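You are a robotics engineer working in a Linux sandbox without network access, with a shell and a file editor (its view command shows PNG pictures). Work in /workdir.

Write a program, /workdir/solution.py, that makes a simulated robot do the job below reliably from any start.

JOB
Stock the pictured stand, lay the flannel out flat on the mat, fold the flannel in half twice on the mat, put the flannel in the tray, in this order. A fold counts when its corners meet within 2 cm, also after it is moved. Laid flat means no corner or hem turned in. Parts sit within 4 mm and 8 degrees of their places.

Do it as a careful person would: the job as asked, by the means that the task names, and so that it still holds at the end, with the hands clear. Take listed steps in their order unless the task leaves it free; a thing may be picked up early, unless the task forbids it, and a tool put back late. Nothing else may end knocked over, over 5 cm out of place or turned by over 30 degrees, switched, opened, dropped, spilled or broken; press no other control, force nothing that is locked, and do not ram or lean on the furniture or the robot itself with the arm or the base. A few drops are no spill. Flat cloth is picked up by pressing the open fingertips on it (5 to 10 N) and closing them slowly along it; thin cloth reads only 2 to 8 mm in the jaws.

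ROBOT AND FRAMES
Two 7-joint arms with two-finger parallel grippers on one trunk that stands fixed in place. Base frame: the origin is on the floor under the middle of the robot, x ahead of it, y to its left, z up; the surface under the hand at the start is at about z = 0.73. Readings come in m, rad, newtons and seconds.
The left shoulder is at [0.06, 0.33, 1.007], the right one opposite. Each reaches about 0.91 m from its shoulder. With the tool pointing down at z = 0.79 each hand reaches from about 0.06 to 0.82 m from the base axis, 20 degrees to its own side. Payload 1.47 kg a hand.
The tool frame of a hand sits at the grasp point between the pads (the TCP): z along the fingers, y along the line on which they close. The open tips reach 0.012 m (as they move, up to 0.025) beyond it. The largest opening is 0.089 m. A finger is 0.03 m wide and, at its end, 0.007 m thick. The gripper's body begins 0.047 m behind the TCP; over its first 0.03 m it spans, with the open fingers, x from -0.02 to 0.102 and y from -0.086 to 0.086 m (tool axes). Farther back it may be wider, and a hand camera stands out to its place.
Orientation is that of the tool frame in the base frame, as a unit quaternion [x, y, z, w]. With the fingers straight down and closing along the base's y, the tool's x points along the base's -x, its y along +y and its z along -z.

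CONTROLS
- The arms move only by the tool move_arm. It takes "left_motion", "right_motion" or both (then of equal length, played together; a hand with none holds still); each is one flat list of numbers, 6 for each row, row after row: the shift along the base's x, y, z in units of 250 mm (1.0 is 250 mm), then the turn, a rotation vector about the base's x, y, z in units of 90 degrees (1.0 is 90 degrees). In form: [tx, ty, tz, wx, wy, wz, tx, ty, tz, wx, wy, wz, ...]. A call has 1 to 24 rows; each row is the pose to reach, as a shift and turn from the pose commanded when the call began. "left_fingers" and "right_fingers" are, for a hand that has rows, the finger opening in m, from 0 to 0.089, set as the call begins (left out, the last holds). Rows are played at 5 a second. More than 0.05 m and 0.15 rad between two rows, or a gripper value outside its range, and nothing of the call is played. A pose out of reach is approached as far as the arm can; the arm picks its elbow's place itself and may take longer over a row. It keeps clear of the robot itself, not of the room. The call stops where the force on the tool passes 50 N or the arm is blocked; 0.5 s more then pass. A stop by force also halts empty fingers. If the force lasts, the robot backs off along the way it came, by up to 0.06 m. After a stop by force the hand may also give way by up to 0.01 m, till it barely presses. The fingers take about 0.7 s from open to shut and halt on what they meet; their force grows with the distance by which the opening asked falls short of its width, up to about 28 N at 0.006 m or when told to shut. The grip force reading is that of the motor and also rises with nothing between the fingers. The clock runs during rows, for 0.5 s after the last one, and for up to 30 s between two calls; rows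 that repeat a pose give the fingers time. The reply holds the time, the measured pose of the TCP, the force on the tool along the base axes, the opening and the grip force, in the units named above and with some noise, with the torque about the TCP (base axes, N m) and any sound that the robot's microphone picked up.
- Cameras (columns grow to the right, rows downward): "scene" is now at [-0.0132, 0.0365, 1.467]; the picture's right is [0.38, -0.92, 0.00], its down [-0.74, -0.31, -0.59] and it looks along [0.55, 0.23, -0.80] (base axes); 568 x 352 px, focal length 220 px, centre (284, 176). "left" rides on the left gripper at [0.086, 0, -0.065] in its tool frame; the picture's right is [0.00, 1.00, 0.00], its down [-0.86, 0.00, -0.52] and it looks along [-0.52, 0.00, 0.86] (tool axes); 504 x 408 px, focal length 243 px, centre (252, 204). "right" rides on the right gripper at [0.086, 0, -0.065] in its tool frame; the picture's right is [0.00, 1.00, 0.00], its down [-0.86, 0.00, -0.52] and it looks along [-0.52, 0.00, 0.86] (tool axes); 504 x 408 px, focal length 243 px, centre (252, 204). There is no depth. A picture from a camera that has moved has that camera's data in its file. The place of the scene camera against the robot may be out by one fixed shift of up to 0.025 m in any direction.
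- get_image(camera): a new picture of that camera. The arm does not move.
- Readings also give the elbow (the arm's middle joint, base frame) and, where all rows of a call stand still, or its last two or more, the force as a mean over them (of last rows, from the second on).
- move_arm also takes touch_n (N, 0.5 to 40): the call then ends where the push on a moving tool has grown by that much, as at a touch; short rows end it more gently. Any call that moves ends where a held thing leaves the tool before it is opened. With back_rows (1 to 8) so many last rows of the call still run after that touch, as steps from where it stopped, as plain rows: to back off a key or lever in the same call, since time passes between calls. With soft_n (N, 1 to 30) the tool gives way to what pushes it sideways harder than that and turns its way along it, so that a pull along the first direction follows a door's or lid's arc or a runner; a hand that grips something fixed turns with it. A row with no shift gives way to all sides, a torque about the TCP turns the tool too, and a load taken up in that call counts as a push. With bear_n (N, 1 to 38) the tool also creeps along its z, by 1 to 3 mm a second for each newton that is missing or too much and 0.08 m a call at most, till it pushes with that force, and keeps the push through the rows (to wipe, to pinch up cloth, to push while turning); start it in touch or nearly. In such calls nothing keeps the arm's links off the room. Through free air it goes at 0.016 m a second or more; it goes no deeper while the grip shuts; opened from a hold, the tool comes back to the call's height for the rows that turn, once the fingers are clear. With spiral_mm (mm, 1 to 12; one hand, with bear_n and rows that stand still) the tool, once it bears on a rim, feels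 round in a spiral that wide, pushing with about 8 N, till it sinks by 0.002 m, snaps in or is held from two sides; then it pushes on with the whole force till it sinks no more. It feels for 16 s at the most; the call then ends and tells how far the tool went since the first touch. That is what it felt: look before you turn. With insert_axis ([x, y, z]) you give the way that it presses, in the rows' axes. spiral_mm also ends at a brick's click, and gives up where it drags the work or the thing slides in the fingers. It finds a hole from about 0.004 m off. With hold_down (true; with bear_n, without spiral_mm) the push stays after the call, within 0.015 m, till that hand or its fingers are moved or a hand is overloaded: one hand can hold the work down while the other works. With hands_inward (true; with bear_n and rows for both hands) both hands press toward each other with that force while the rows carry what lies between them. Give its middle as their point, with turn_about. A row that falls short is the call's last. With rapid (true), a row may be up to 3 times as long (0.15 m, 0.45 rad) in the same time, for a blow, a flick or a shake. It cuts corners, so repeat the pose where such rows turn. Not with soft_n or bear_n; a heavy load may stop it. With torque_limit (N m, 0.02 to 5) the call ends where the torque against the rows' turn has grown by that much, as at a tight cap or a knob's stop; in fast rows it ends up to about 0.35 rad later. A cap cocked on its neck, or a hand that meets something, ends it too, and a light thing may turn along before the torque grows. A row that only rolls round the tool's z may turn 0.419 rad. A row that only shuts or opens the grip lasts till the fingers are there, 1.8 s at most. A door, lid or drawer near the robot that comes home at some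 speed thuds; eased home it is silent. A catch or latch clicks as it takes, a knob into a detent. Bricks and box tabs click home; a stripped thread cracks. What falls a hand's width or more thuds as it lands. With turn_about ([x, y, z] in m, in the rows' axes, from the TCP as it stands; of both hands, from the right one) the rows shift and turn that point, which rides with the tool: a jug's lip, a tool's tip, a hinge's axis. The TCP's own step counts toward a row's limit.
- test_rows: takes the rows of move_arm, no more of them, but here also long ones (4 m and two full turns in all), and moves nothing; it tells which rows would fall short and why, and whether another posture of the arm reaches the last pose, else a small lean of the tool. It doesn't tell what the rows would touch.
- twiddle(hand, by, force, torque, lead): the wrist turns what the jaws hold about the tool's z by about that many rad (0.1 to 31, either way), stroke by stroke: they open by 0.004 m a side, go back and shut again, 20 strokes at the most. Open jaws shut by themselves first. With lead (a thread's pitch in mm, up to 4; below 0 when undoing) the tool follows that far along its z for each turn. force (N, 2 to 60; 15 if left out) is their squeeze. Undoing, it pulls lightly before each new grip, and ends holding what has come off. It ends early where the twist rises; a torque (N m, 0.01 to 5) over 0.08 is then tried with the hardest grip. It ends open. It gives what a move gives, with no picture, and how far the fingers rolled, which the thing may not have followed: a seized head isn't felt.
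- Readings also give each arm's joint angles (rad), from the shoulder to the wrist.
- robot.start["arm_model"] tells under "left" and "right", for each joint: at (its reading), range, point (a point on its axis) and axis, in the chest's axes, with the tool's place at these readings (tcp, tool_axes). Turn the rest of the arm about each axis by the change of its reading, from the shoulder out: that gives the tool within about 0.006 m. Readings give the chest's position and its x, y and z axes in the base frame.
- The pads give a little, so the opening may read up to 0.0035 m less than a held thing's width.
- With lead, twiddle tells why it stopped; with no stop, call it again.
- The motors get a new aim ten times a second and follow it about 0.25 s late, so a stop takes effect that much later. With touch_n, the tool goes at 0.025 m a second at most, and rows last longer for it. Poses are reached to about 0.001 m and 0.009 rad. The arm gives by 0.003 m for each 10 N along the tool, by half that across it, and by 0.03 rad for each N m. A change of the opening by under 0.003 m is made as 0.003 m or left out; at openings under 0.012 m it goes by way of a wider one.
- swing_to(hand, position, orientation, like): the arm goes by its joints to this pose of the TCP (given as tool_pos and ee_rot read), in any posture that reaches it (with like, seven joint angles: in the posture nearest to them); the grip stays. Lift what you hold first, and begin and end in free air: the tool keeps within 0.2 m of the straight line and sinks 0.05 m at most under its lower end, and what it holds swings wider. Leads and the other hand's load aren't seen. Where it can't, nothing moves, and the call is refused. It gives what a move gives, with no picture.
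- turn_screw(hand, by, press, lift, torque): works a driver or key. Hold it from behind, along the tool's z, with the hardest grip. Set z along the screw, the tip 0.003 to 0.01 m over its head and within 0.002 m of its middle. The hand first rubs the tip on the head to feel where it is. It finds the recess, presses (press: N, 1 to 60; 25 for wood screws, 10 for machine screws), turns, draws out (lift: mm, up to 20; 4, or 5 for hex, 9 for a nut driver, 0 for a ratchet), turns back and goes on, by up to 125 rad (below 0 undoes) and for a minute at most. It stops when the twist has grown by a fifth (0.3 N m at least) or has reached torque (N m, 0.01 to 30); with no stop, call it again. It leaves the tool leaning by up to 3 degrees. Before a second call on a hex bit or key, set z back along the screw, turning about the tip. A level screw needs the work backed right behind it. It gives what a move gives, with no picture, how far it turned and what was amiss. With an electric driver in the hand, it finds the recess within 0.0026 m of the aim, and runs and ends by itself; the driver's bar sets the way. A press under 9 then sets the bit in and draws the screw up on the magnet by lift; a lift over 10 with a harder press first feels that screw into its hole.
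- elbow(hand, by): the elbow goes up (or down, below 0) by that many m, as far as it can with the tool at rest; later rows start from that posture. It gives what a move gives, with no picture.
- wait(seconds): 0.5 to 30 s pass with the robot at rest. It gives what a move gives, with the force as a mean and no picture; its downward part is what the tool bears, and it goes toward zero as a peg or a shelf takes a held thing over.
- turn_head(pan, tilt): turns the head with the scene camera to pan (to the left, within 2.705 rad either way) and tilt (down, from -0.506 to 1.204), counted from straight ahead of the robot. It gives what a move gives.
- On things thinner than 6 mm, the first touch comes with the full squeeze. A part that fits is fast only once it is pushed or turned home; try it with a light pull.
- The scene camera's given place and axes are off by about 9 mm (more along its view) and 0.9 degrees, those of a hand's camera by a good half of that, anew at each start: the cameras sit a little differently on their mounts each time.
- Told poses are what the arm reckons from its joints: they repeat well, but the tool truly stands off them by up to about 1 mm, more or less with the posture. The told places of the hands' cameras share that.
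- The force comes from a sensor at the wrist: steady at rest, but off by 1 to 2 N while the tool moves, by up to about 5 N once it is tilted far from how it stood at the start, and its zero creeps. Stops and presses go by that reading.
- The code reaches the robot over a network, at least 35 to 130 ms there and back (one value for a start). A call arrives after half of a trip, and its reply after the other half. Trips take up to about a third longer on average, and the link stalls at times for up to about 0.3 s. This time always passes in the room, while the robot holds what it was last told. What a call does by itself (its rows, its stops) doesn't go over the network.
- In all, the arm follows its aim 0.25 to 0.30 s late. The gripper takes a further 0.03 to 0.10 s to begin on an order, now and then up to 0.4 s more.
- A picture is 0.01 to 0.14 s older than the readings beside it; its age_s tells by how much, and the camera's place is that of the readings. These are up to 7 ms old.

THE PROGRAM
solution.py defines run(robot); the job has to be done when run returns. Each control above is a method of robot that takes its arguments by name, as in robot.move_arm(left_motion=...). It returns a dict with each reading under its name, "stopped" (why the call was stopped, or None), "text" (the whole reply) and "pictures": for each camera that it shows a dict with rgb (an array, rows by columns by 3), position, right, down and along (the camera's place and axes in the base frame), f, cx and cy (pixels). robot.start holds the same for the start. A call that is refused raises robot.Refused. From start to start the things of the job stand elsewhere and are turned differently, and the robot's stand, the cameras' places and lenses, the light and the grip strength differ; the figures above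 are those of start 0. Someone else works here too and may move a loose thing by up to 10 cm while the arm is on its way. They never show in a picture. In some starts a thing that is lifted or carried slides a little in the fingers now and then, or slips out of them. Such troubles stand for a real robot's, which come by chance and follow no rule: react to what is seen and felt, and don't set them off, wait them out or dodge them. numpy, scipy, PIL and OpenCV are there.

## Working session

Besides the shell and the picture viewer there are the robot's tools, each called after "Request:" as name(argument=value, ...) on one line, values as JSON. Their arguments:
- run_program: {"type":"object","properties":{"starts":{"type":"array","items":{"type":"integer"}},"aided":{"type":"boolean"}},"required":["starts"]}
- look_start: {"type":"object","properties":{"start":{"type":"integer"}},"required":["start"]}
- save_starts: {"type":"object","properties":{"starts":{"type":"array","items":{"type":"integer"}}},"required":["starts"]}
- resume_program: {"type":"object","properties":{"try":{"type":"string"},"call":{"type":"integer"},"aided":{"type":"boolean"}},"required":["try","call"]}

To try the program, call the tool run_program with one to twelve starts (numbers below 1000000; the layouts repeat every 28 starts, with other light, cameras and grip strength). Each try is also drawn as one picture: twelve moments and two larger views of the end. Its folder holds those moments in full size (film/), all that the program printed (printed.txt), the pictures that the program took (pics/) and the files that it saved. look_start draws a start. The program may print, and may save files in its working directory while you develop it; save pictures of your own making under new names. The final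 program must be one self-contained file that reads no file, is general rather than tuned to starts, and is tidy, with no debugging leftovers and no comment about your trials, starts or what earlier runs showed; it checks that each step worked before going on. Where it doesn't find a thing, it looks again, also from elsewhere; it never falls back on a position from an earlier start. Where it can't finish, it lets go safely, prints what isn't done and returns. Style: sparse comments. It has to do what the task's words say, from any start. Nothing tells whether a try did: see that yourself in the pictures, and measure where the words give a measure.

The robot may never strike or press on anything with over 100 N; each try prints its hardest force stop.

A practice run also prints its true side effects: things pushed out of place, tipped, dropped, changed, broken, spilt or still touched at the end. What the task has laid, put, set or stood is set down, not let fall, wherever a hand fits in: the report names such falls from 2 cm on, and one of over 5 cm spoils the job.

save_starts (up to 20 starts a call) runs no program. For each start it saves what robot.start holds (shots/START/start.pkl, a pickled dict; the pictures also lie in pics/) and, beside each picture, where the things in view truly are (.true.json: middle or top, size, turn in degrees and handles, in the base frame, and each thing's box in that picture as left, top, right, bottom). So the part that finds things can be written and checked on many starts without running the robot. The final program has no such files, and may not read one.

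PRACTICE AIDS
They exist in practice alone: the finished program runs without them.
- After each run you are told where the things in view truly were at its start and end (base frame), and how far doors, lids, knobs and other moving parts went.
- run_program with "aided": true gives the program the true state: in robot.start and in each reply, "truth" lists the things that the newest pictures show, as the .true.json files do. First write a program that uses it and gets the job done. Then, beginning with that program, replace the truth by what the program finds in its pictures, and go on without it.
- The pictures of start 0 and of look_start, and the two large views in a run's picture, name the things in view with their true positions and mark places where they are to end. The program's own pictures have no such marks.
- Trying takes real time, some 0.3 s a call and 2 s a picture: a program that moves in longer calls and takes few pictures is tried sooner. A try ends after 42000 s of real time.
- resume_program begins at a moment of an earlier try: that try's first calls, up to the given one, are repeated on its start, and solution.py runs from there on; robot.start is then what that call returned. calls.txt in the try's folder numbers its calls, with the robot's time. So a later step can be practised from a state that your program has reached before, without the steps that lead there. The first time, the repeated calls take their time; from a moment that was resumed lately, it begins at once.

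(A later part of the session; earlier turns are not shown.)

```bash
cd /workdir; cat src/90_main.py src/10_core.py src/40_outline.py
```

```text
# ---------------------------------------------------------------- the job

def run(robot):
    bench = Bench(Rig(robot))
    try:
        bench.survey()
    except Exception as trouble:
        print(f"Neither the stand nor the flannel is done: {trouble}.")
        return
    for worker, undone in ((Stocker(bench), "The stand is not fully stocked"), (Folder(bench), "The flannel is not folded and in the tray")):
        try:
            worker.run()
        except Exception as trouble:
            print(f"{undone}: {trouble}.")
            dbg(__import__("traceback").format_exc()[-900:])
            bench.bumps = 0
            with contextlib.suppress(Trouble, robot.Refused):
                worker.let_go()
    with contextlib.suppress(Trouble, robot.Refused):
        for hand in HANDS:
            bench.park(hand)
"""Stocks the polishing stand, then spreads the flannel, folds it twice and lays it in the tray."""
import contextlib
import copy
import itertools
from collections import namedtuple
from functools import cached_property, lru_cache

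import cv2
import numpy as np
from scipy import ndimage
from scipy.optimize import least_squares
from scipy.spatial import cKDTree
from scipy.spatial.transform import Rotation as Rot

PI = np.pi
UP = np.array([0.0, 0.0, 1.0])
TABLE = 0.73
BOARD_TOP = TABLE + 0.01
TRAY_FLOOR = TABLE + 0.004
SIDE = 0.335
OPEN = 0.089
HANDS = ("left", "right")
SHOULDER = {"left": np.array([0.06, 0.33, 1.007]), "right": np.array([0.06, -0.33, 1.007])}
CAMERA_MOUNT = np.array([0.086, 0.0, -0.065])
CAMERA_AXES = np.array([[0, 1, 0], [-0.855, 0, -0.519], [-0.519, 0, 0.855]]).T
POINTING_DOWN = Rot.from_quat([0, 1, 0, 0])


class Trouble(Exception):
    """A step could not be done."""


def vec(*parts):
    return np.hstack(parts).astype(float)


def norm(v):
    return np.linalg.norm(v, axis=-1)


def unit(v):
    return np.asarray(v, float) / max(np.linalg.norm(v), 1e-9)


def heading(angle):
    return np.array([np.cos(angle), np.sin(angle)])


def angle_of(v):
    return np.arctan2(v[1], v[0])


def left_of(v):
    return np.array([-v[1], v[0]])


def wrap(angle, about=0.0, period=2 * PI):
    return (angle - about + period / 2) % period - period / 2 + about


def turned(yaw):
    return Rot.from_rotvec(yaw * UP)


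def rises(values, low, high):
    return np.clip((values - low) / (high - low), 0, 1)


def grid(*axes):
    return np.array(list(itertools.product(*axes)), float)


# ---------------------------------------------------------------- the hands

def tip_reach(gap):
    """How far the fingertips stand beyond the TCP; they swing on an arc."""
    return float(np.interp(gap, [0, 0.02, 0.035, 0.05, 0.07, OPEN], [0.0255, 0.0257, 0.025, 0.0235, 0.019, 0.012]))


def finger_points(gap, side, reach):
    return np.vstack([grid((-0.015, 0, 0.015), side * (gap / 2 + vec(0, 0.007 + 0.45 * back)), [reach - back])
                      for back in np.linspace(0, reach + 0.047, 7)])


@lru_cache(maxsize=None)
def hand_points(gap, shut_to):
    """Points all over a hand whose fingers close from one opening to another."""
    body = grid(np.linspace(-0.02, 0.02, 3), np.linspace(-0.086, 0.086, 9), (-0.047, -0.077))
    camera = grid(np.linspace(0.04, 0.102, 4), np.linspace(-0.03, 0.03, 4), (-0.047, -0.09))
    wrist = np.array([vec((0.052 if z < 0.2 else 0.06) * heading(a), -z) for a in np.arange(12) * PI / 6 for z in np.arange(0.09, 0.42, 0.04)])
    return np.vstack([body, camera, wrist] + [finger_points(gap, side, tip_reach(shut_to)) for side in (-1, 1)])


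class Pose:
    """A tool pose: place, yaw (not wrapped) and lean (the level way in which the fingers point, in rad)."""

    def __init__(self, p, yaw, lean=(0.0, 0.0)):
        self.p, self.yaw, self.lean = np.array(p, float), float(yaw), np.array(lean, float)

    @staticmethod
    def of(p, rot, near_yaw):
        z = rot.apply(UP)
        lean = unit(z[:2]) * np.arctan2(norm(z[:2]), -z[2])
        x = (Pose.tilt(lean).inv() * rot).apply([1, 0, 0])
        return Pose(p, wrap(angle_of(-x), near_yaw), lean)

    @staticmethod
    def tilt(lean):
        return Rot.from_rotvec([lean[1], -lean[0], 0.0])

    @staticmethod
    def by_point(place, yaw, lean=(0.0, 0.0), point=(0.0, 0.0, 0.0255)):
        """The pose that brings a point of the tool (the shut fingertips, if none is named) to a place."""
        pose = Pose(place, yaw, lean)
        return pose.moved(-pose.rot.apply(point))

    @cached_property
    def rot(self):
        return Pose.tilt(self.lean) * turned(self.yaw) * POINTING_DOWN

    def point(self, local):
        return self.p + self.rot.apply(local)

    def moved(self, shift):
        return Pose(self.p + shift, self.yaw, self.lean)

    def at_height(self, z):
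        return Pose(vec(self.p[:2], z), self.yaw, self.lean)

    def backed(self, distance):
        return Pose(self.point(-distance * UP), self.yaw, self.lean)

    def toward(self, other, share):
        return Pose(self.p + share * (other.p - self.p), self.yaw + share * (other.yaw - self.yaw),
                    self.lean + share * (other.lean - self.lean))


def azimuth(hand, p):
    return angle_of(np.asarray(p)[:2] - SHOULDER[hand][:2])


def wrist_slack(hand, pose):
    """How far the last joint is from its end stop, in rad; the stop is where the camera faces the shoulder."""
    turn = pose.yaw - azimuth(hand, pose.point([0, 0, -0.25]))
    return min(-0.09 - turn, turn + 6.19)


def reach_slack(hand, pose):
    """How much farther the arm could stretch, in m."""
    axis = pose.rot.apply(UP)
    flange = pose.p - 0.247 * axis - SHOULDER[hand]
    across = flange - axis * (flange @ axis)
    return 0.64 - norm(flange - 0.076 * unit(across))


def within_reach(hand, pose):
    return wrist_slack(hand, pose) > 0.3 and reach_slack(hand, pose) > 0.005


def other_hand(hand):
    return HANDS[hand == "left"]


def apart(first, second):
    """The room between the two hands at these poses."""
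    a, b = (pose.point(hand_points(0.05, 0)) for pose in (first, second))
    return cKDTree(a).query(b)[0].min()


def viewpoint(target, height, yaw, slant=0.0):
    """The pose whose camera is height above the target and sees it clear of the fingers, slant off the plumb line."""
    ahead = heading(yaw)
    eye = vec(np.asarray(target)[:2] - ahead * height * np.tan(slant), TABLE + height)
    return Pose.by_point(eye, yaw, ahead * (slant - 0.3), CAMERA_MOUNT)


class Rig:
    """The robot, with the poses last commanded and the corrections of the hand cameras' mounts."""

    def __init__(self, robot):
        self.robot, self.now, self.sounds = robot, robot.start, ""
        self.aim = {hand: self.pose(hand) for hand in HANDS}
        self.mount = {hand: np.zeros(6) for hand in HANDS}

    def pose(self, hand):
        p, wrist = np.array(self.now[hand + "_tool_pos"]), self.now[hand + "_joint angles"][6]
        near_yaw = azimuth(hand, p) - PI + (wrist if hand == "left" else -wrist)
        return Pose.of(p, Rot.from_quat(self.now[hand + "_ee_rot"]), near_yaw)

    def force(self, hand):
        return np.array(self.now.get(hand + "_mean force", self.now[hand + "_wrist_force"]))

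    def gap(self, hand):
        return self.now[hand + "_finger_gap"]

    def bumped(self):
        return "leant on" in self.now["text"] or "was blocked" in self.now["text"]

    def rows(self, hand, poses):
        start = self.aim[hand]
        back = start.rot.inv()
        return [float(x) for q in poses for x in vec((q.p - start.p) / 0.25, (q.rot * back).as_rotvec() / (PI / 2))]

    def play(self, tracks, fingers=None, **options):
        """Plays a pose a row for each hand. Returns whether all rows ran to their end."""
        count = len(next(iter(tracks.values())))
        for first in range(0, count, 24):
            part = {hand: track[first:first + 24] for hand, track in tracks.items()}
            call = {hand + "_motion": self.rows(hand, poses) for hand, poses in part.items()}
            if fingers is not None and first == 0:
                call.update({hand + "_fingers": float(np.clip(fingers, 0, OPEN)) for hand in part})
            self.now = self.robot.move_arm(**call, **options)
            self.sounds += "".join(text for text in self.now["text"].splitlines() if text.startswith("heard"))
            whole = not self.now["stopped"] and "out of reach" not in self.now["text"]
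            for hand, poses in part.items():
                rested = len(poses) > 1 and poses[-1] is poses[-2] and norm(self.force(hand)) < 2.5
                self.aim[hand] = poses[-1] if whole and not options and not rested else self.pose(hand)
            if not whole:
                return False
        return True

    def tracks(self, routes, step, rest):
        """Cuts routes (waypoints for each hand, None to stay) into rows of at most step metres."""
        tracks = {hand: [self.aim[hand]] for hand in routes}
        for goals in zip(*routes.values()):
            legs = [(track[-1], goal or track[-1]) for track, goal in zip(tracks.values(), goals)]
            size = max(max(norm(b.p - a.p) / step, np.hypot(b.yaw - a.yaw, norm(b.lean - a.lean)) / 0.13) for a, b in legs)
            count = max(1, int(np.ceil(size)))
            for track, (a, b) in zip(tracks.values(), legs):
                track += [a.toward(b, (k + 1) / count) for k in range(count)]
        return {hand: track[1:] + track[-1:] * rest for hand, track in tracks.items()}

    def move(self, routes, step=0.04, fingers=None, rest=0, **options):
        return self.play(self.tracks(routes, step, rest), fingers, **options)

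    def go(self, hand, *route, **options):
        return self.move({hand: route}, **options)

    def stay(self, hands, rows=1, fingers=None, **options):
        hands = [hands] if isinstance(hands, str) else hands
        return self.play({hand: [self.aim[hand]] * rows for hand in hands}, fingers, **options)

    def settle(self, hand, pose, step=0.02):
        """Goes to a pose and works off what the arm misses it by."""
        for _ in range(3):
            if not self.go(hand, pose, step=step, rest=2):
                return False
            there = self.pose(hand)
            if norm(there.p - pose.p) < 0.0004 and (there.rot * pose.rot.inv()).magnitude() < 0.005:
                break
        return True

    def can_play(self, routes):
        """Asks the robot whether the arms could follow these routes."""
        tracks = self.tracks(routes, 0.2, 0)
        count = len(next(iter(tracks.values())))
        picks = np.unique(np.linspace(0, count - 1, min(count, 24)).round().astype(int))
        reply = self.robot.test_rows(**{hand + "_motion": self.rows(hand, [track[k] for k in picks])
                                        for hand, track in tracks.items()})
        return "every row is in reach" in reply["text"]

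    def swing(self, hand, pose):
        """Goes to a pose in free air by the joints, ending with the elbow up."""
        sign, bearing = (-1 if hand == "left" else 1), azimuth(hand, pose.p)
        like = [sign * bearing, 0.0, 0.0, 1.8, 0.0, 1.3, -sign * (pose.yaw - bearing + PI)]
        try:
            self.now = self.robot.swing_to(hand=hand, position=pose.p.tolist(), orientation=pose.rot.as_quat().tolist(),
                                           like=[float(angle) for angle in like])
        except self.robot.Refused:
            return False
        self.aim[hand] = pose
        return self.stay(hand, 2)

    def raise_elbow(self, hand):
        """Gets an elbow that has sunk toward the other arm out of its way."""
        aside = left_of(heading(azimuth(hand, self.aim[hand].p))) @ (self.now[hand + "_elbow"] - SHOULDER[hand])[:2]
        if aside * np.sign(SHOULDER[hand][1]) < -0.05:
            with contextlib.suppress(self.robot.Refused):
                self.now = self.robot.elbow(hand=hand, by=0.1)
            dbg("elbow", hand, aside, self.now[hand + "_elbow"], self.now[hand + "_joint angles"])

    def look(self, hand):
        picture = self.robot.get_image(camera=hand)["pictures"][hand]
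        return View(picture, self.mount[hand], self.gap(hand))



# ---------------------------------------------------------------- seeing the flannel

Tip = namedtuple("Tip", "p index angle ways")


def purple(view):
    """Above 0 where a pixel has the flannel's colour."""
    _, red, green = view.tones.transpose(2, 0, 1)
    return np.minimum(red - green - 0.4, 3 * np.minimum(-green - 0.1, red + 0.03))


def crossing(first, second):
    """Where the lines through two runs of points cross."""
    normals = [np.linalg.svd(points - points.mean(0))[2][1] for points in (first, second)]
    return np.linalg.lstsq(normals, [normal @ points.mean(0) for normal, points in zip(normals, (first, second))], rcond=None)[0]


class Outline:
    """The flannel's outline on the table as one picture shows it, counter-clockwise."""
    STEP = 0.002

    def __init__(self, view, middle, size, height):
        self.view, self.plan = view, Plan(middle, size, 0.0012, TABLE + height)
        image, seen = self.plan.draw(view, purple(view))
        labels, count = ndimage.label(ndimage.binary_opening((image > 0) & seen, iterations=1))
        sizes = np.bincount(labels.ravel(), minlength=2)[1:]
        self.mask = ndimage.binary_fill_holes(labels == np.argmax(sizes) + 1)
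        self.area, self.tips = self.mask.sum() * self.plan.cell ** 2, []
        self.found = self.whole = self.area > 0.0008
        if self.found:
            self.trace(cv2.distanceTransform(np.pad(seen[1:-1, 1:-1], 1).astype(np.uint8), cv2.DIST_L2, 3) * self.plan.cell)

    def trace(self, margin):
        pixels = max(cv2.findContours(self.mask.astype(np.uint8), cv2.RETR_EXTERNAL, cv2.CHAIN_APPROX_NONE)[0], key=len)[:, 0]
        points = ndimage.gaussian_filter1d(self.plan.place(pixels), 1.0, axis=0, mode="wrap")
        points = points if cv2.contourArea(points.astype(np.float32), True) > 0 else points[::-1]
        run = vec(0, np.cumsum(norm(np.roll(points, -1, 0) - points)))
        self.points = np.column_stack([np.interp(np.arange(0, run[-1], self.STEP), run, vec(column, column[0])) for column in points.T])
        self.inside = self.plan.places[self.mask][::7]
        self.middle = self.inside.mean(0)
        open_view = sample(margin, self.plan.pixel(self.points)[None])[0] > 0.005
        self.whole = open_view.all()
        ahead, behind = (np.roll(self.points, -k, 0) - self.points for k in (14, -14))
        angles = (angle_of(behind.T) - angle_of(ahead.T)) % (2 * PI)
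        sharpest = (angles == ndimage.minimum_filter1d(angles, 15, mode="wrap")) & ndimage.minimum_filter1d(open_view, 15, mode="wrap")
        self.tips = [self.tip_at(index, angles[index]) for index in np.flatnonzero(sharpest & (angles < 2.5))]

    def tip_at(self, index, angle):
        legs = {side: self.points[(index + side * np.arange(3, 18)) % len(self.points)] for side in (1, -1)}
        p, sharp = self.points[index], crossing(*legs.values())
        p = sharp if norm(sharp - p) < 0.005 else p
        return Tip(p, index, angle, {side: unit(leg[6:].mean(0) - p) for side, leg in legs.items()})

    def covers(self, place):
        return sample(self.mask.astype(np.uint8), self.plan.pixel(place)[None, None])[0, 0] > 0

    @cached_property
    def box(self):
        """The corners of the smallest rectangle round the outline: near left, near right, far right, far left."""
        corners = cv2.boxPoints(cv2.minAreaRect(self.points.astype(np.float32))).astype(float)
        corners = corners[np.argsort(angle_of((corners - self.middle).T))]
        return np.roll(corners, -np.argmax([unit(corners[k] - corners[(k + 1) % 4]) @ heading(1.4) for k in range(4)]), 0)

    @cached_property
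    def corners(self):
        return np.array([self.tip_at(np.argmin(norm(self.points - corner)), PI / 2).p for corner in self.box])

    @property
    def size(self):
        """The width and the length of that rectangle, as the robot faces it."""
        return norm(self.box[1:3] - self.box[:2])

    def unevenness(self):
        """By how much the outline falls short of the flat flannel's, in m."""
        sides, diagonals = norm(np.roll(self.corners, -1, 0) - self.corners), norm(self.corners[:2] - self.corners[2:])
        return max(SIDE - sides.min(), 1.414 * SIDE - diagonals.mean(), SIDE - self.area / SIDE)

    def is_folded(self, width, length):
        """Whether it is a rectangle of this size; layers that do not meet make it larger by half as much as they miss."""
        excess = self.size - [width, length] - 0.004
        return (-0.012 < excess).all() and (excess < [0.009, 0.016 if length > width else 0.008]).all() and self.area > 0.9 * self.size.prod()

    def nearest(self, place, toward):
        """Where the line from a place toward another crosses the outline."""
        way = unit(toward - place)
        return place + way * ((self.points[np.argmin(norm(self.points - place))] - place) @ way)

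    def outermost(self, place, way):
        """The point of the outline near a place that sticks out most along a way."""
        offsets = self.points - place
        return self.points[np.argmax(offsets @ way - 8 * norm(offsets) ** 2)]

    def unmoved(self, views):
        """Whether new pictures show each side of the outline where it was."""
        ahead = np.roll(self.points, -4, 0) - np.roll(self.points, 4, 0)
        inward = 0.008 * left_of(ahead.T).T / norm(ahead)[:, None]
        seen, agrees = np.zeros((2, len(ahead)), bool)
        for view in views:
            inner, outer = (view.project(np.insert(self.points + side * inward, 2, self.plan.z, 1)) for side in (1, -1))
            shown = view.shows(inner) & view.shows(outer)
            seen |= shown
            agrees |= shown & (sample(purple(view), inner[None])[0] > 0) & (sample(purple(view), outer[None])[0] < 0)
        sides = [seen & (inward @ unit(a - b) > 0.006) for a, b in zip(self.box, np.roll(self.box, 1, 0))]
        dbg("unmoved", [(side.sum(), agrees[side].sum()) for side in sides])
        return all(agrees[side].mean() > 0.4 for side in sides if side.sum() > 20)

    def tip_near(self, place, into):
        """The nearest tip from which the cloth lies the way into; None if there is none."""
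        tips = [tip for tip in self.tips if norm(tip.p - place) < 0.03 and tip.angle < 2.2 and unit(tip.ways[1] + tip.ways[-1]) @ unit(into) > 0.6]
        return min(tips, key=lambda tip: norm(tip.p - place)).p if tips else None

    def hems(self):
        """Pairs of tips that may be the two ends of a hem, the likeliest first, each with a cost."""
        found, count, spread = [], len(self.points), rises(self.area / SIDE ** 2, 0.35, 0.7)
        for a, b in itertools.permutations(self.tips, 2):
            length = norm(b.p - a.p)
            if (b.index - a.index) % count < 0.55 * count and 0.1 < length < SIDE + 0.02:
                outside = np.mean((self.inside - a.p) @ left_of(unit(b.p - a.p)) < -0.004)
                blunt = sum(2 * rises(tip.angle, 1.7, 2.5) + 0.8 * abs(tip.angle - 0.6 - spread) for tip in (a, b))
                found.append((blunt + 14 * outside + abs(SIDE - length) * (4 + 14 * spread) + 25 * max(0, 0.16 - length), a, b))
        return sorted(found, key=lambda hem: hem[0])
```

```bash
cd /workdir; sed -n 208,275p src/50_cloth.py
```

```text
        rig = self.rig
        lowest = 0.036 if rig.gap(crease.hand) > 0.003 else 0.044
        for higher, gap in ((0, hems.bite.gap), (0.01, 0.036), (0.02, 0.034)):
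            rig.move({crease.hand: [Pose.by_point(vec(crease.held, TABLE + lowest + higher), crease.yaw)]}, step=0.008, rest=2)
            rig.stay(hems.hand, 1, fingers=gap)
            pinch = hems.with_bite(gap=gap)
            if self.close([pinch], self.press([pinch])) and 0.0041 < rig.gap(hems.hand) < 0.0075:
                return self.holds()
            self.undo(pinch)
        return False

    def undo(self, pinch):
        """Lets go of a ridge and spreads it again under the opening fingers."""
        rig, hand, bite = self.rig, pinch.hand, pinch.bite
        self.holding.pop(hand, None)
        rig.go(hand, pinch.pose(TABLE + bite.top + 0.006), step=0.008, rest=1)
        rig.stay(hand, 2, fingers=bite.gathered)
        if self.press([pinch]):
            for opening in np.linspace(bite.gathered, bite.gap + 0.006, 3)[1:]:
                rig.stay(hand, 1, fingers=opening, bear_n=bite.press)
        rig.go(hand, pinch.pose(TABLE + 0.035), step=0.008, rest=1)
        dbg_look(self, "undone", [hand])

    def take_both(self, pair, outline):
        """Pinches with both hands, if the flannel still lies as outlined. Returns whether both hold it."""
        self.bench.park("left")
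        if not (self.hover(pair["right"]) and self.hover(pair["left"]) and outline.unmoved([self.rig.look(hand) for hand in HANDS])):
            return False
        if pair["right"].bite.rise:
            return self.take_sheet([pair["left"]]) and self.take_layers(pair["left"], pair["right"])
        return self.take_sheet(pair.values())

    def carry(self, stops, way, step, rest=0, **options):
        """Takes the held cloth through stops. Returns whether all went well."""
        done = self.rig.move(self.routes(stops, way)[0], step=step, rest=rest, **options)
        if not done and self.rig.bumped():
            self.bench.bumps += 1
        return self.holds() and (done or "touch_n" in options)

    def release(self, way, sweep=0.0):
        """Opens the hands and lifts them; with a sweep, the rear fingers first stroke the pinched hem flat."""
        rig, hands = self.rig, sorted(self.holding)
        ends = {hand: Stop(self.tips(hand)[:2], self.tips(hand)[2] - TABLE, rig.aim[hand].yaw) for hand in hands}
        middle = np.mean([end.place for end in ends.values()], 0)
        rig.stay(hands, 2, fingers=0.028)
        self.holding = {}
        strokes = [([(0.005, 0), (0.5 * sweep, -0.004), (sweep, -0.004)], 0.006)] if sweep else []
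        for path, step in strokes + [([(sweep + 0.004, 0.012), (sweep + 0.012, 0.05)], 0.014)]:
            self.carry({hand: [Stop(end.place + way * ahead + 0.16 * min(ahead, sweep) * unit(end.place - middle), end.height + up, end.yaw)
                               for ahead, up in path] for hand, end in ends.items()}, way, step, rest=1)

    def let_go(self):
        """Sets down whatever cloth the hands still hold; what hangs from them is trailed over the mat toward the robot."""
        self.holds()
        for hand in set(HANDS) - set(self.holding):
            if self.holding:
                self.rig.go(hand, self.rig.aim[hand].moved(0.03 * UP), fingers=0.03)
                self.bench.park(hand)
        if self.holding:
            pinches, mat = dict(self.holding), self.bench[MAT].p
            middle = np.mean([self.tips(hand) for hand in pinches], 0)
            way, end, up = -unit(sum(pinch.inward for pinch in pinches.values())), middle[:2], middle[2] - TABLE
            path = []
            if up > 0.08:
                way, end = vec(-1, 0), vec(mat[0] - 0.13, np.clip(middle[1], mat[1] - 0.05, mat[1] + 0.03))
                path.append((min(up, 0.3) - 0.02, up))
            path.append((0, self.bench.support(end) - TABLE + 0.012))
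            self.carry({hand: [Stop(self.tips(hand)[:2] + end - middle[:2] - short * way, height, self.rig.aim[hand].yaw)
```

```bash
cd /workdir; cat src/28_bench.py src/45_room.py src/20_view.py
```

```text
# ---------------------------------------------------------------- the work bench

class Bench:
    """What is known to stand on the table, and moves that keep clear of it."""

    def __init__(self, rig):
        self.rig, self.things, self.bumps = rig, {}, 0
        self.wall, self.lowest = np.inf, TABLE

    def __getitem__(self, shape):
        return self.things[shape]

    def note(self, thing):
        self.things[thing.shape] = thing
        return thing

    def room(self, points, skip=(), floor=TABLE + 0.001):
        """How far points keep from all things but those skipped, beyond the berth that each needs."""
        rooms = [thing.distance(points).min() - shape.berth for shape, thing in self.things.items() if shape not in skip and shape is not MAT]
        sill = 0.055 * (points[:, 2] > TABLE + 0.3)
        return min(rooms + [points[:, 2].min() - floor, self.wall - (points[:, 1] + sill).max()])

    def hand_room(self, pose, gap=OPEN, shut_to=None, **options):
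        return self.room(pose.point(hand_points(round(gap, 3), round(gap if shut_to is None else shut_to, 3))), **options)

    def support(self, place):
        return BOARD_TOP if self[BOARD].inset(place)[0] > 0 else TRAY_FLOOR if self[TRAY].inset(place)[0] > 0 else TABLE

    def route(self, hand, goal, load=None):
        """The lowest clear way up, over and down to a goal; load is a held thing in the tool's frame."""
        start, gap, skip = self.rig.aim[hand], self.rig.gap(hand), [load.shape] if load else []
        points = np.vstack([hand_points(round(gap, 2), 0)] + ([load.hull()] if load else []))
        middle, other = start.toward(goal, 0.5), self.rig.aim[other_hand(hand)]
        inner = Pose(vec(0.38, np.clip(middle.p[1], -0.1, 0.55), 0), middle.yaw)
        aside = [Pose(pose.p + 0.14 * unit((pose.p - other.p) * [1, 1, 0]), pose.yaw) for pose in (start, goal)]
        berth = min(0.04, apart(start, other), apart(goal, other)) - 0.008
        for via in ([], [inner], aside):
            for z in np.arange(max(TABLE + 0.04, self.lowest), TABLE + 0.3, 0.01):
                way = [pose.at_height(max(z, pose.p[2])) for pose in [start] + via + [goal]]
                steps = [a.toward(b, share) for a, b in zip(way, way[1:]) for share in np.linspace(0, 1, 9)]
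                if all(self.room(pose.point(points), skip) > (0.006 if load else 0.015) for pose in steps):
                    if all(apart(pose, other) > berth for pose in steps):
                        return way + [goal]
                    break
        return [start.at_height(max(start.p[2], TABLE + 0.2)), goal.at_height(max(goal.p[2], TABLE + 0.2)), goal]

    def travel(self, hand, goal, load=None, fingers=None):
        """Takes a hand to a goal; where the arm's posture is in the way, it swings into a new one up in the air."""
        rig, route = self.rig, self.route(hand, goal, load)
        if not rig.can_play({hand: route}):
            here = rig.aim[hand]
            above = [pose.at_height(max(pose.p[2], TABLE + 0.18)) for pose in (here, goal)]
            inner = Pose(vec(0.4, np.clip(goal.p[1], -0.1, 0.55), TABLE + 0.2), goal.yaw)
            rig.go(hand, above[0])
            if not rig.swing(hand, inner) or not rig.can_play({hand: self.route(hand, goal, load)}):
                return False
            route = self.route(hand, goal, load)
        arrived = rig.go(hand, *route, step=0.03 if load else 0.045, fingers=fingers, rest=2)
        if not arrived and rig.bumped():
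            self.back_off(hand)
        return arrived

    def back_off(self, hand):
        """Frees an arm that has met something: toward the open middle of the table and upright."""
        self.bumps += 1
        here = self.rig.pose(hand)
        away = vec(0.05 * unit(vec(0.42, 0.25) - here.p[:2]), 0.01)
        self.rig.go(hand, Pose(here.p + away, here.yaw, here.lean / 2), step=0.01, rest=2)
        if self.bumps > 4:
            raise Trouble("an arm keeps meeting something")

    def park(self, hand):
        pose = Pose((0.36, 0.52, TABLE + 0.22), -1.8) if hand == "left" else Pose((0.33, -0.17, TABLE + 0.22), -1.6)
        if norm(self.rig.aim[hand].p - pose.p) > 0.02:
            self.travel(hand, pose)

    def unwind(self, hand):
        """Brings an arm whose shoulder has wound up back into its plain posture."""
        if abs(self.rig.now[hand + "_joint angles"][2]) > 1.1:
            pose = Pose((0.43, 0.38 if hand == "left" else -0.17, TABLE + 0.24), -1.7)
            dbg("unwind", hand, self.rig.now[hand + "_joint angles"])
            if self.travel(hand, pose):
                self.rig.swing(hand, pose)
            dbg("unwound", hand, self.rig.now[hand + "_joint angles"])

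    def view_of(self, hand, target, height, yaw, slant):
        """A picture of a spot, from the wanted side or the nearest one that is free and in reach."""
        for turn, more in sorted(grid(np.arange(-3, 3.1, 0.3), (0, 0.2, 0.4)), key=lambda pair: abs(pair[0]) + 2 * pair[1]):
            pose = viewpoint(target, height, yaw + turn, slant + more)
            if within_reach(hand, pose) and self.hand_room(pose) > 0.015 and self.travel(hand, pose, fingers=OPEN):
                break
        return self.rig.look(hand)

    def find(self, search, views, hand, place):
        """Notes what a search of the pictures finds; while that is doubtful, the hand looks again from other sides."""
        for attempt in range(4):
            thing = search(views)
            if thing.score > 0.35:
                return self.note(thing)
            views = views + [self.view_of(hand, place + 0.07 * heading(2 * attempt + k), 0.4, -0.5 - attempt - k, 0.2) for k in (0, 1.5)]
        raise Trouble(f"the {thing.shape.name} was not found")

    def survey(self):
        """Looks round with both hands, calibrates their cameras and finds everything."""
        rig, pictures = self.rig, {hand: [] for hand in HANDS}
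        tours = {"left": [((0.56, 0.56), -0.3, 0.25), ((0.36, 0.58), -0.3, 0.1), ((0.46, 0.6), -1.6, 0.15),
                          ((0.39, 0.58), -3.0, 0.2), ((0.46, 0.6), -4.4, 0.3)],
                 "right": [((0.58, 0.14), 0.15, 0.5), ((0.42, -0.04), -0.3, 0.2), ((0.42, -0.1), -1.6, 0.1),
                           ((0.36, -0.05), -3.0, 0.2), ((0.44, 0.16), -4.4, 0.45)]}
        rig.move({hand: [rig.aim[hand].at_height(max(rig.aim[hand].p[2], TABLE + 0.28))] for hand in HANDS}, fingers=OPEN)
        for stops in zip(*tours.values()):
            rig.move({hand: [viewpoint(target, 0.37, yaw, slant)] for hand, (target, yaw, slant) in zip(tours, stops)}, rest=2)
            for hand in HANDS:
                pictures[hand].append(rig.look(hand).picture)
        rig.move({"left": [Pose((0.4, 0.56, 1.0), -3.0)], "right": [Pose((0.3, -0.22, 1.0), -3.0)]})
        views = {}
        for hand, middle in (("left", (0.45, 0.5)), ("right", (0.45, 0.0))):
            rig.mount[hand] = calibrate(pictures[hand], middle)
            views[hand] = [View(picture, rig.mount[hand]) for picture in pictures[hand]]
        both = views["left"] + views["right"]
        self.find(find_leaflet, both, "left", vec(0.55, 0.2))
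        self.find(find_mat, both, "left", vec(0.47, 0.2))
        for shape, hand, place, yaws in ((BOARD, "left", vec(0.45, 0.55), np.arange(-0.5, 0.5, 0.03)),
                                         (TRAY, "right", vec(0.45, -0.08), np.arange(0, PI / 2, 0.04))):
            self.find(lambda seen: find_level(shape, seen, place, yaws), views[hand], hand, place)
        self.wall = find_wall(views["left"], self[BOARD])
        self.note(find_stand(views["left"], self[BOARD].p + [0.04, 0, 0], 0.66))
        for shape in PARTS:
            self.note(find_part(shape, views["left"], self[BOARD].p, 0.62))



# ---------------------------------------------------------------- making room on the mat

def footprint(thing):
    return thing.point(grid(np.linspace(-1, 1, 9), np.linspace(-1, 1, 9), [0]) * thing.shape.size / 2)


def shifted(thing, shift, turn):
    return Thing(thing.shape, thing.p + vec(shift, 0), turned(turn) * thing.rot)


def tray_heading(tray):
    """The one of the tray's two ways along which the wrists can lay the flannel in."""
    return wrap(tray.yaw, -0.25, PI / 2)


class Clearer:
    """Slides the tray and the leaflet off the mat, by less than would put them out of place."""
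    MOST_SHIFT = 0.042

    def __init__(self, bench):
        self.bench, self.rig = bench, bench.rig

    def find_tray(self):
        bench, place = self.bench, self.bench[TRAY].p
        for attempt in range(4):
            views = [bench.view_of("right", place, 0.33 + 0.03 * attempt, yaw - attempt, 0.15) for yaw in (-1.6, -0.5)[:1 + (attempt > 0)]]
            tray = find_level(TRAY, views, place, np.arange(0, PI / 2, 0.04))
            dbg("tray", tray.score, against_truth(tray))
            if tray.score > 0.4 and norm(tray.p - place) < 0.04:
                return bench.note(tray)
            place = tray.p if tray.score > 0.3 else place
        return bench[TRAY]

    def check_leaflet(self, goal):
        bench, front = self.bench, goal.point([-0.12, 0, 0])[:2]
        bench.park("right")
        leaflet = find_leaflet([bench.view_of("left", front + [0, y], 0.34, -PI / 2, 0.1) for y in (-0.08, 0.08)], goal)
        dbg("leaflet", leaflet.score, against_truth(leaflet), leaflet.p, leaflet.yaw, "goal", goal.p, goal.yaw)
        if leaflet.score > 0.35:
            bench.note(leaflet)

    def tray_goal(self, tray):
        """Where the tray is least in the way and well turned; None if it is good enough where it is."""
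        def cost(place):
            hull = footprint(place)
            crowding = max(0, self.bench[MAT].inset(hull).max()) + max(0, 0.01 - self.bench[LEAFLET].distance(hull).min())
            return crowding + 0.2 * max(0, abs(tray_heading(place) + 0.25) - 0.4)

        goals = [(shifted(tray, (0, -shift), turn), 0.1 * shift + 0.01 * abs(turn))
                 for shift, turn in grid(np.linspace(0, self.MOST_SHIFT, 5), np.linspace(-0.4, 0.4, 17))]
        goal = min(goals, key=lambda option: cost(option[0]) + option[1])[0]
        return goal if cost(goal) < cost(tray) - 0.012 else None

    def slide_tray(self, tray, goal):
        """Takes the tray by its rim and slides it."""
        rig, bench, options = self.rig, self.bench, []
        for side, flip in grid(np.arange(4) * PI / 2, (-PI / 2, PI / 2)):
            rim = vec(heading(side) * (TRAY.size[0] / 2 - 0.003), -0.001)
            yaw = wrap(tray.yaw + side + flip, azimuth("right", tray.point(rim)) - PI)
            poses = [Pose.by_point(place.point(rim), yaw + wrap(place.yaw - tray.yaw)) for place in (tray, goal)]
            if all(within_reach("right", pose) and bench.hand_room(pose, 0.04, 0, skip=[TRAY]) > 0 for pose in poses):
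                options.append((heading(tray.yaw + side) @ [0.3, 1] + 0.1 * abs(yaw - rig.aim["right"].yaw), poses))
        if not options:
            return
        start, end = min(options, key=lambda option: option[0])[1]
        if not bench.travel("right", start.moved(0.04 * UP), fingers=0.035):
            return
        seen = fit(tray, [rig.look("right")], (6, 4, 3, 2), LEVEL)
        dbg("tray again", seen.score, seen.p - tray.p, "goal", goal.p - tray.p, goal.yaw - tray.yaw)
        if seen.score > 0.3 and norm(seen.p - tray.p) < 0.008 and rig.go("right", start, step=0.005, rest=1, touch_n=6):
            rig.stay("right", 2, fingers=0.014)
            rig.stay("right", 2, fingers=0)
            dbg("tray grip", rig.gap("right"), rig.force("right"))
            if rig.gap("right") > 0.001:
                rig.go("right", end, step=0.004, rest=2, touch_n=15)
            dbg("tray slid", rig.gap("right"), rig.force("right"), rig.pose("right").p - end.p)
            rig.stay("right", 3, fingers=0.03)
        rig.go("right", rig.pose("right").moved(0.05 * UP), step=0.02, rest=1)

    def pusher(self, hand, start, end):
        """Poses before and after a push on the leaflet's front in which only the fingertips touch it."""
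        bench, way = self.bench, heading(self.bench[LEAFLET].yaw)
        body = hand_points(0.0, 0.0)[hand_points(0.0, 0.0)[:, 2] < -0.03]
        for lean, turn in sorted(grid((0.2, 0.35, 0.5), np.arange(-1.6, 1.7, 0.4)), key=lambda pair: pair[0] + 0.2 * abs(pair[1])):
            yaw = wrap(angle_of(way) + turn, azimuth(hand, start) - PI)
            tips = vec(way, 0) * (0.015 * abs(np.cos(turn)) + 0.007 * abs(np.sin(turn)))
            before, touching, after = (Pose.by_point(place - tips, yaw, lean * way) for place in (start - vec(0.02 * way, 0), start, end))
            if within_reach(hand, before) and within_reach(hand, after) and bench.room(touching.point(body)) > 0:
                return before, after
        return None

    def push_leaflet(self):
        """Pushes the leaflet back and square with the fingertips of both hands, low on its front."""
        rig, bench, leaflet = self.rig, self.bench, self.bench[LEAFLET]
        if bench[MAT].inset(footprint(leaflet)).max() < 0.003:
            return
        turn = np.clip(-leaflet.yaw, -0.3, 0.3)
        goal = shifted(leaflet, 0.034 * heading(leaflet.yaw + turn / 2), turn)
        pushes = {hand: self.pusher(hand, *(place.point([-0.0855, side, -0.1025]) for place in (leaflet, goal)))
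                  for hand, side in zip(HANDS, (0.13, -0.13))}
        dbg("pushes", [push and (push[0].p, push[0].yaw, push[0].lean) for push in pushes.values()])
        if all(pushes.values()) and all(bench.travel(hand, pushes[hand][0], fingers=0) for hand in HANDS):
            rig.move({hand: [pushes[hand][1]] for hand in HANDS}, step=0.004, rest=1, touch_n=18)
            dbg("pushed", rig.now["stopped"], rig.force("left"), rig.force("right"))
            rig.move({hand: [rig.aim[hand].moved([-0.03, 0, 0.08])] for hand in HANDS}, step=0.02)
            self.check_leaflet(goal)

    def run(self):
        self.bench.park("left")
        for _ in range(2):
            tray = self.find_tray()
            goal = self.tray_goal(tray)
            if goal is None:
                break
            self.slide_tray(tray, goal)
            after = self.find_tray()
            if norm(after.p - tray.p) > 0.004 or abs(wrap(after.yaw - tray.yaw, 0, PI / 2)) > 0.05:
                break
        self.push_leaflet()

# ---------------------------------------------------------------- pictures

class View:
    """A picture with its camera; mount corrects the told camera (shift and turn in its own axes)."""

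    def __init__(self, picture, mount, gap=OPEN):
        self.picture, self.rgb, self.gap = picture, picture["rgb"], gap
        told = np.column_stack([picture["right"], picture["down"], picture["along"]])
        self.eye = picture["position"] + told @ mount[:3]
        self.axes = told @ Rot.from_rotvec(mount[3:]).as_matrix()
        self.f, self.centre = picture["f"], np.array([picture["cx"], picture["cy"]]) - 0.5

    def project(self, points):
        local = (np.asarray(points) - self.eye) @ self.axes
        return self.centre + self.f * local[..., :2] / np.maximum(local[..., 2:], 1e-3)

    def rays(self, pixels):
        flat = (np.asarray(pixels, float) - self.centre) / self.f
        return np.concatenate([flat, np.ones(flat.shape[:-1] + (1,))], -1) @ self.axes.T

    def on_plane(self, pixels, z):
        rays = self.rays(pixels)
        return self.eye + rays * (z - self.eye[2]) / np.minimum(rays[..., 2:], -1e-3)

    def blank(self, outlines=()):
        """A mask of the picture without its border and without the hulls of these sets of pixels."""
        mask = np.pad(np.ones(np.subtract(self.rgb.shape[:2], 6), np.uint8), 3)
        for pixels in outlines:
            hull = cv2.convexHull(np.clip(pixels, -2000, 2000).round().astype(np.int32))
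            cv2.polylines(cv2.fillConvexPoly(mask, hull, 0), [hull], True, 0, 5)
        return mask

    @cached_property
    def mask(self):
        """The pixels that the hand's own fingers leave free."""
        fingers = [(finger_points(self.gap - 0.003, side, tip_reach(self.gap) - 0.002) - CAMERA_MOUNT) @ CAMERA_AXES for side in (-1, 1)]
        mask = self.blank(self.centre + self.f * local[:, :2] / local[:, 2:] for local in fingers)
        mask[int(self.centre[1] + 0.72 * self.f):] = 0
        return mask

    def masked(self, mask):
        view = copy.copy(self)
        view.mask = mask
        return view

    def without(self, things):
        return self.masked(self.mask & self.blank(self.project(thing.hull()) for thing in things))

    def shows(self, pixels):
        cols, rows = (np.clip(pixels[..., k].round(), 0, self.mask.shape[1 - k] - 1).astype(int) for k in (0, 1))
        return self.mask[rows, cols] > 0

    @cached_property
    def smooth(self):
        return cv2.GaussianBlur(self.rgb.astype(np.float32), (0, 0), 0.6) + 12

    @cached_property
    def tones(self):
        """Brightness, red over green and green over blue, on log scales."""
        red, green, blue = np.log(self.smooth).transpose(2, 0, 1)
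        return np.dstack([(red + green + blue) / 3, red - green, green - blue])


def sample(image, pixels):
    pixels = pixels.astype(np.float32)
    return cv2.remap(image, pixels[..., 0], pixels[..., 1], cv2.INTER_LINEAR, borderMode=cv2.BORDER_REPLICATE)


class Plan:
    """A square grid on a level plane, onto which pictures are drawn as seen from above."""

    def __init__(self, middle, size, cell, z=TABLE):
        self.count, self.cell, self.z = int(size / cell), cell, z
        self.corner = np.asarray(middle)[:2] + size / 2
        self.places = self.place(np.indices((self.count, self.count))[::-1].transpose(1, 2, 0))

    def place(self, pixels):
        return self.corner - np.asarray(pixels, float)[..., ::-1] * self.cell

    def pixel(self, places):
        return (self.corner - np.asarray(places)[..., :2])[..., ::-1] / self.cell

    def draw(self, view, image):
        """The image on this grid, and where the view shows the grid."""
        pixels = view.project(np.dstack([self.places, np.full(self.places.shape[:2], self.z)]))
        return sample(image, pixels), view.shows(pixels)


def grain(plan, view):
    tone, seen = plan.draw(view, view.tones[..., 0])
    fine = cv2.GaussianBlur(tone, (0, 0), 0.8) - cv2.GaussianBlur(tone, (0, 0), 6)
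    fine /= np.sqrt(cv2.GaussianBlur(fine ** 2, (0, 0), 8)) + 0.015
    return np.clip(128 + 50 * fine, 0, 255).astype(np.uint8), ndimage.binary_erosion(seen, iterations=10)


def same_spots(first, second):
    """Pixels of two grain pictures that show the same spots."""
    here = cv2.goodFeaturesToTrack(first[0], 150, 0.02, 12, mask=(first[1] & second[1]).astype(np.uint8), blockSize=9)
    if here is None:
        return np.zeros((2, 0, 2))
    there = cv2.calcOpticalFlowPyrLK(first[0], second[0], here, None, winSize=(25, 25), maxLevel=2)[0]
    pairs = [(a, b) for a, b in zip(here[:, 0], there[:, 0]) if norm(a - b) < 15 and np.corrcoef(
        cv2.getRectSubPix(first[0], (25, 25), a).ravel(), cv2.getRectSubPix(second[0], (25, 25), b).ravel())[0, 1] > 0.6]
    return np.reshape(pairs, (-1, 2, 2)).transpose(1, 0, 2)


def calibrate(pictures, middle):
    """The mount correction with which pictures from all round agree about the table and the board."""
    mount, plan = np.zeros(6), Plan(middle, 0.8, 0.0016)
    for scale in (0.003, 0.001):
        views = [View(picture, mount) for picture in pictures]
        grains = [grain(plan, view) for view in views]
        links = []
        for pair in itertools.combinations(range(len(views)), 2):
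            spots = plan.place(same_spots(*(grains[k] for k in pair)))
            links.append([(k, views[k].project(np.insert(places, 2, TABLE, 1))) for k, places in zip(pair, spots)])

        def misfit(guess):
            tried = [View(picture, guess) for picture in pictures]
            low, high = (np.vstack([tried[a].on_plane(pa, z) - tried[b].on_plane(pb, z) for (a, pa), (b, pb) in links])[:, :2]
                         for z in (TABLE, BOARD_TOP))
            return vec(np.where((norm(low) < norm(high))[:, None], low, high).ravel() / scale, guess[:3] / 0.01, guess[3:] / 0.02)

        mount = least_squares(misfit, mount, loss="cauchy", x_scale=0.005).x
    return mount
```

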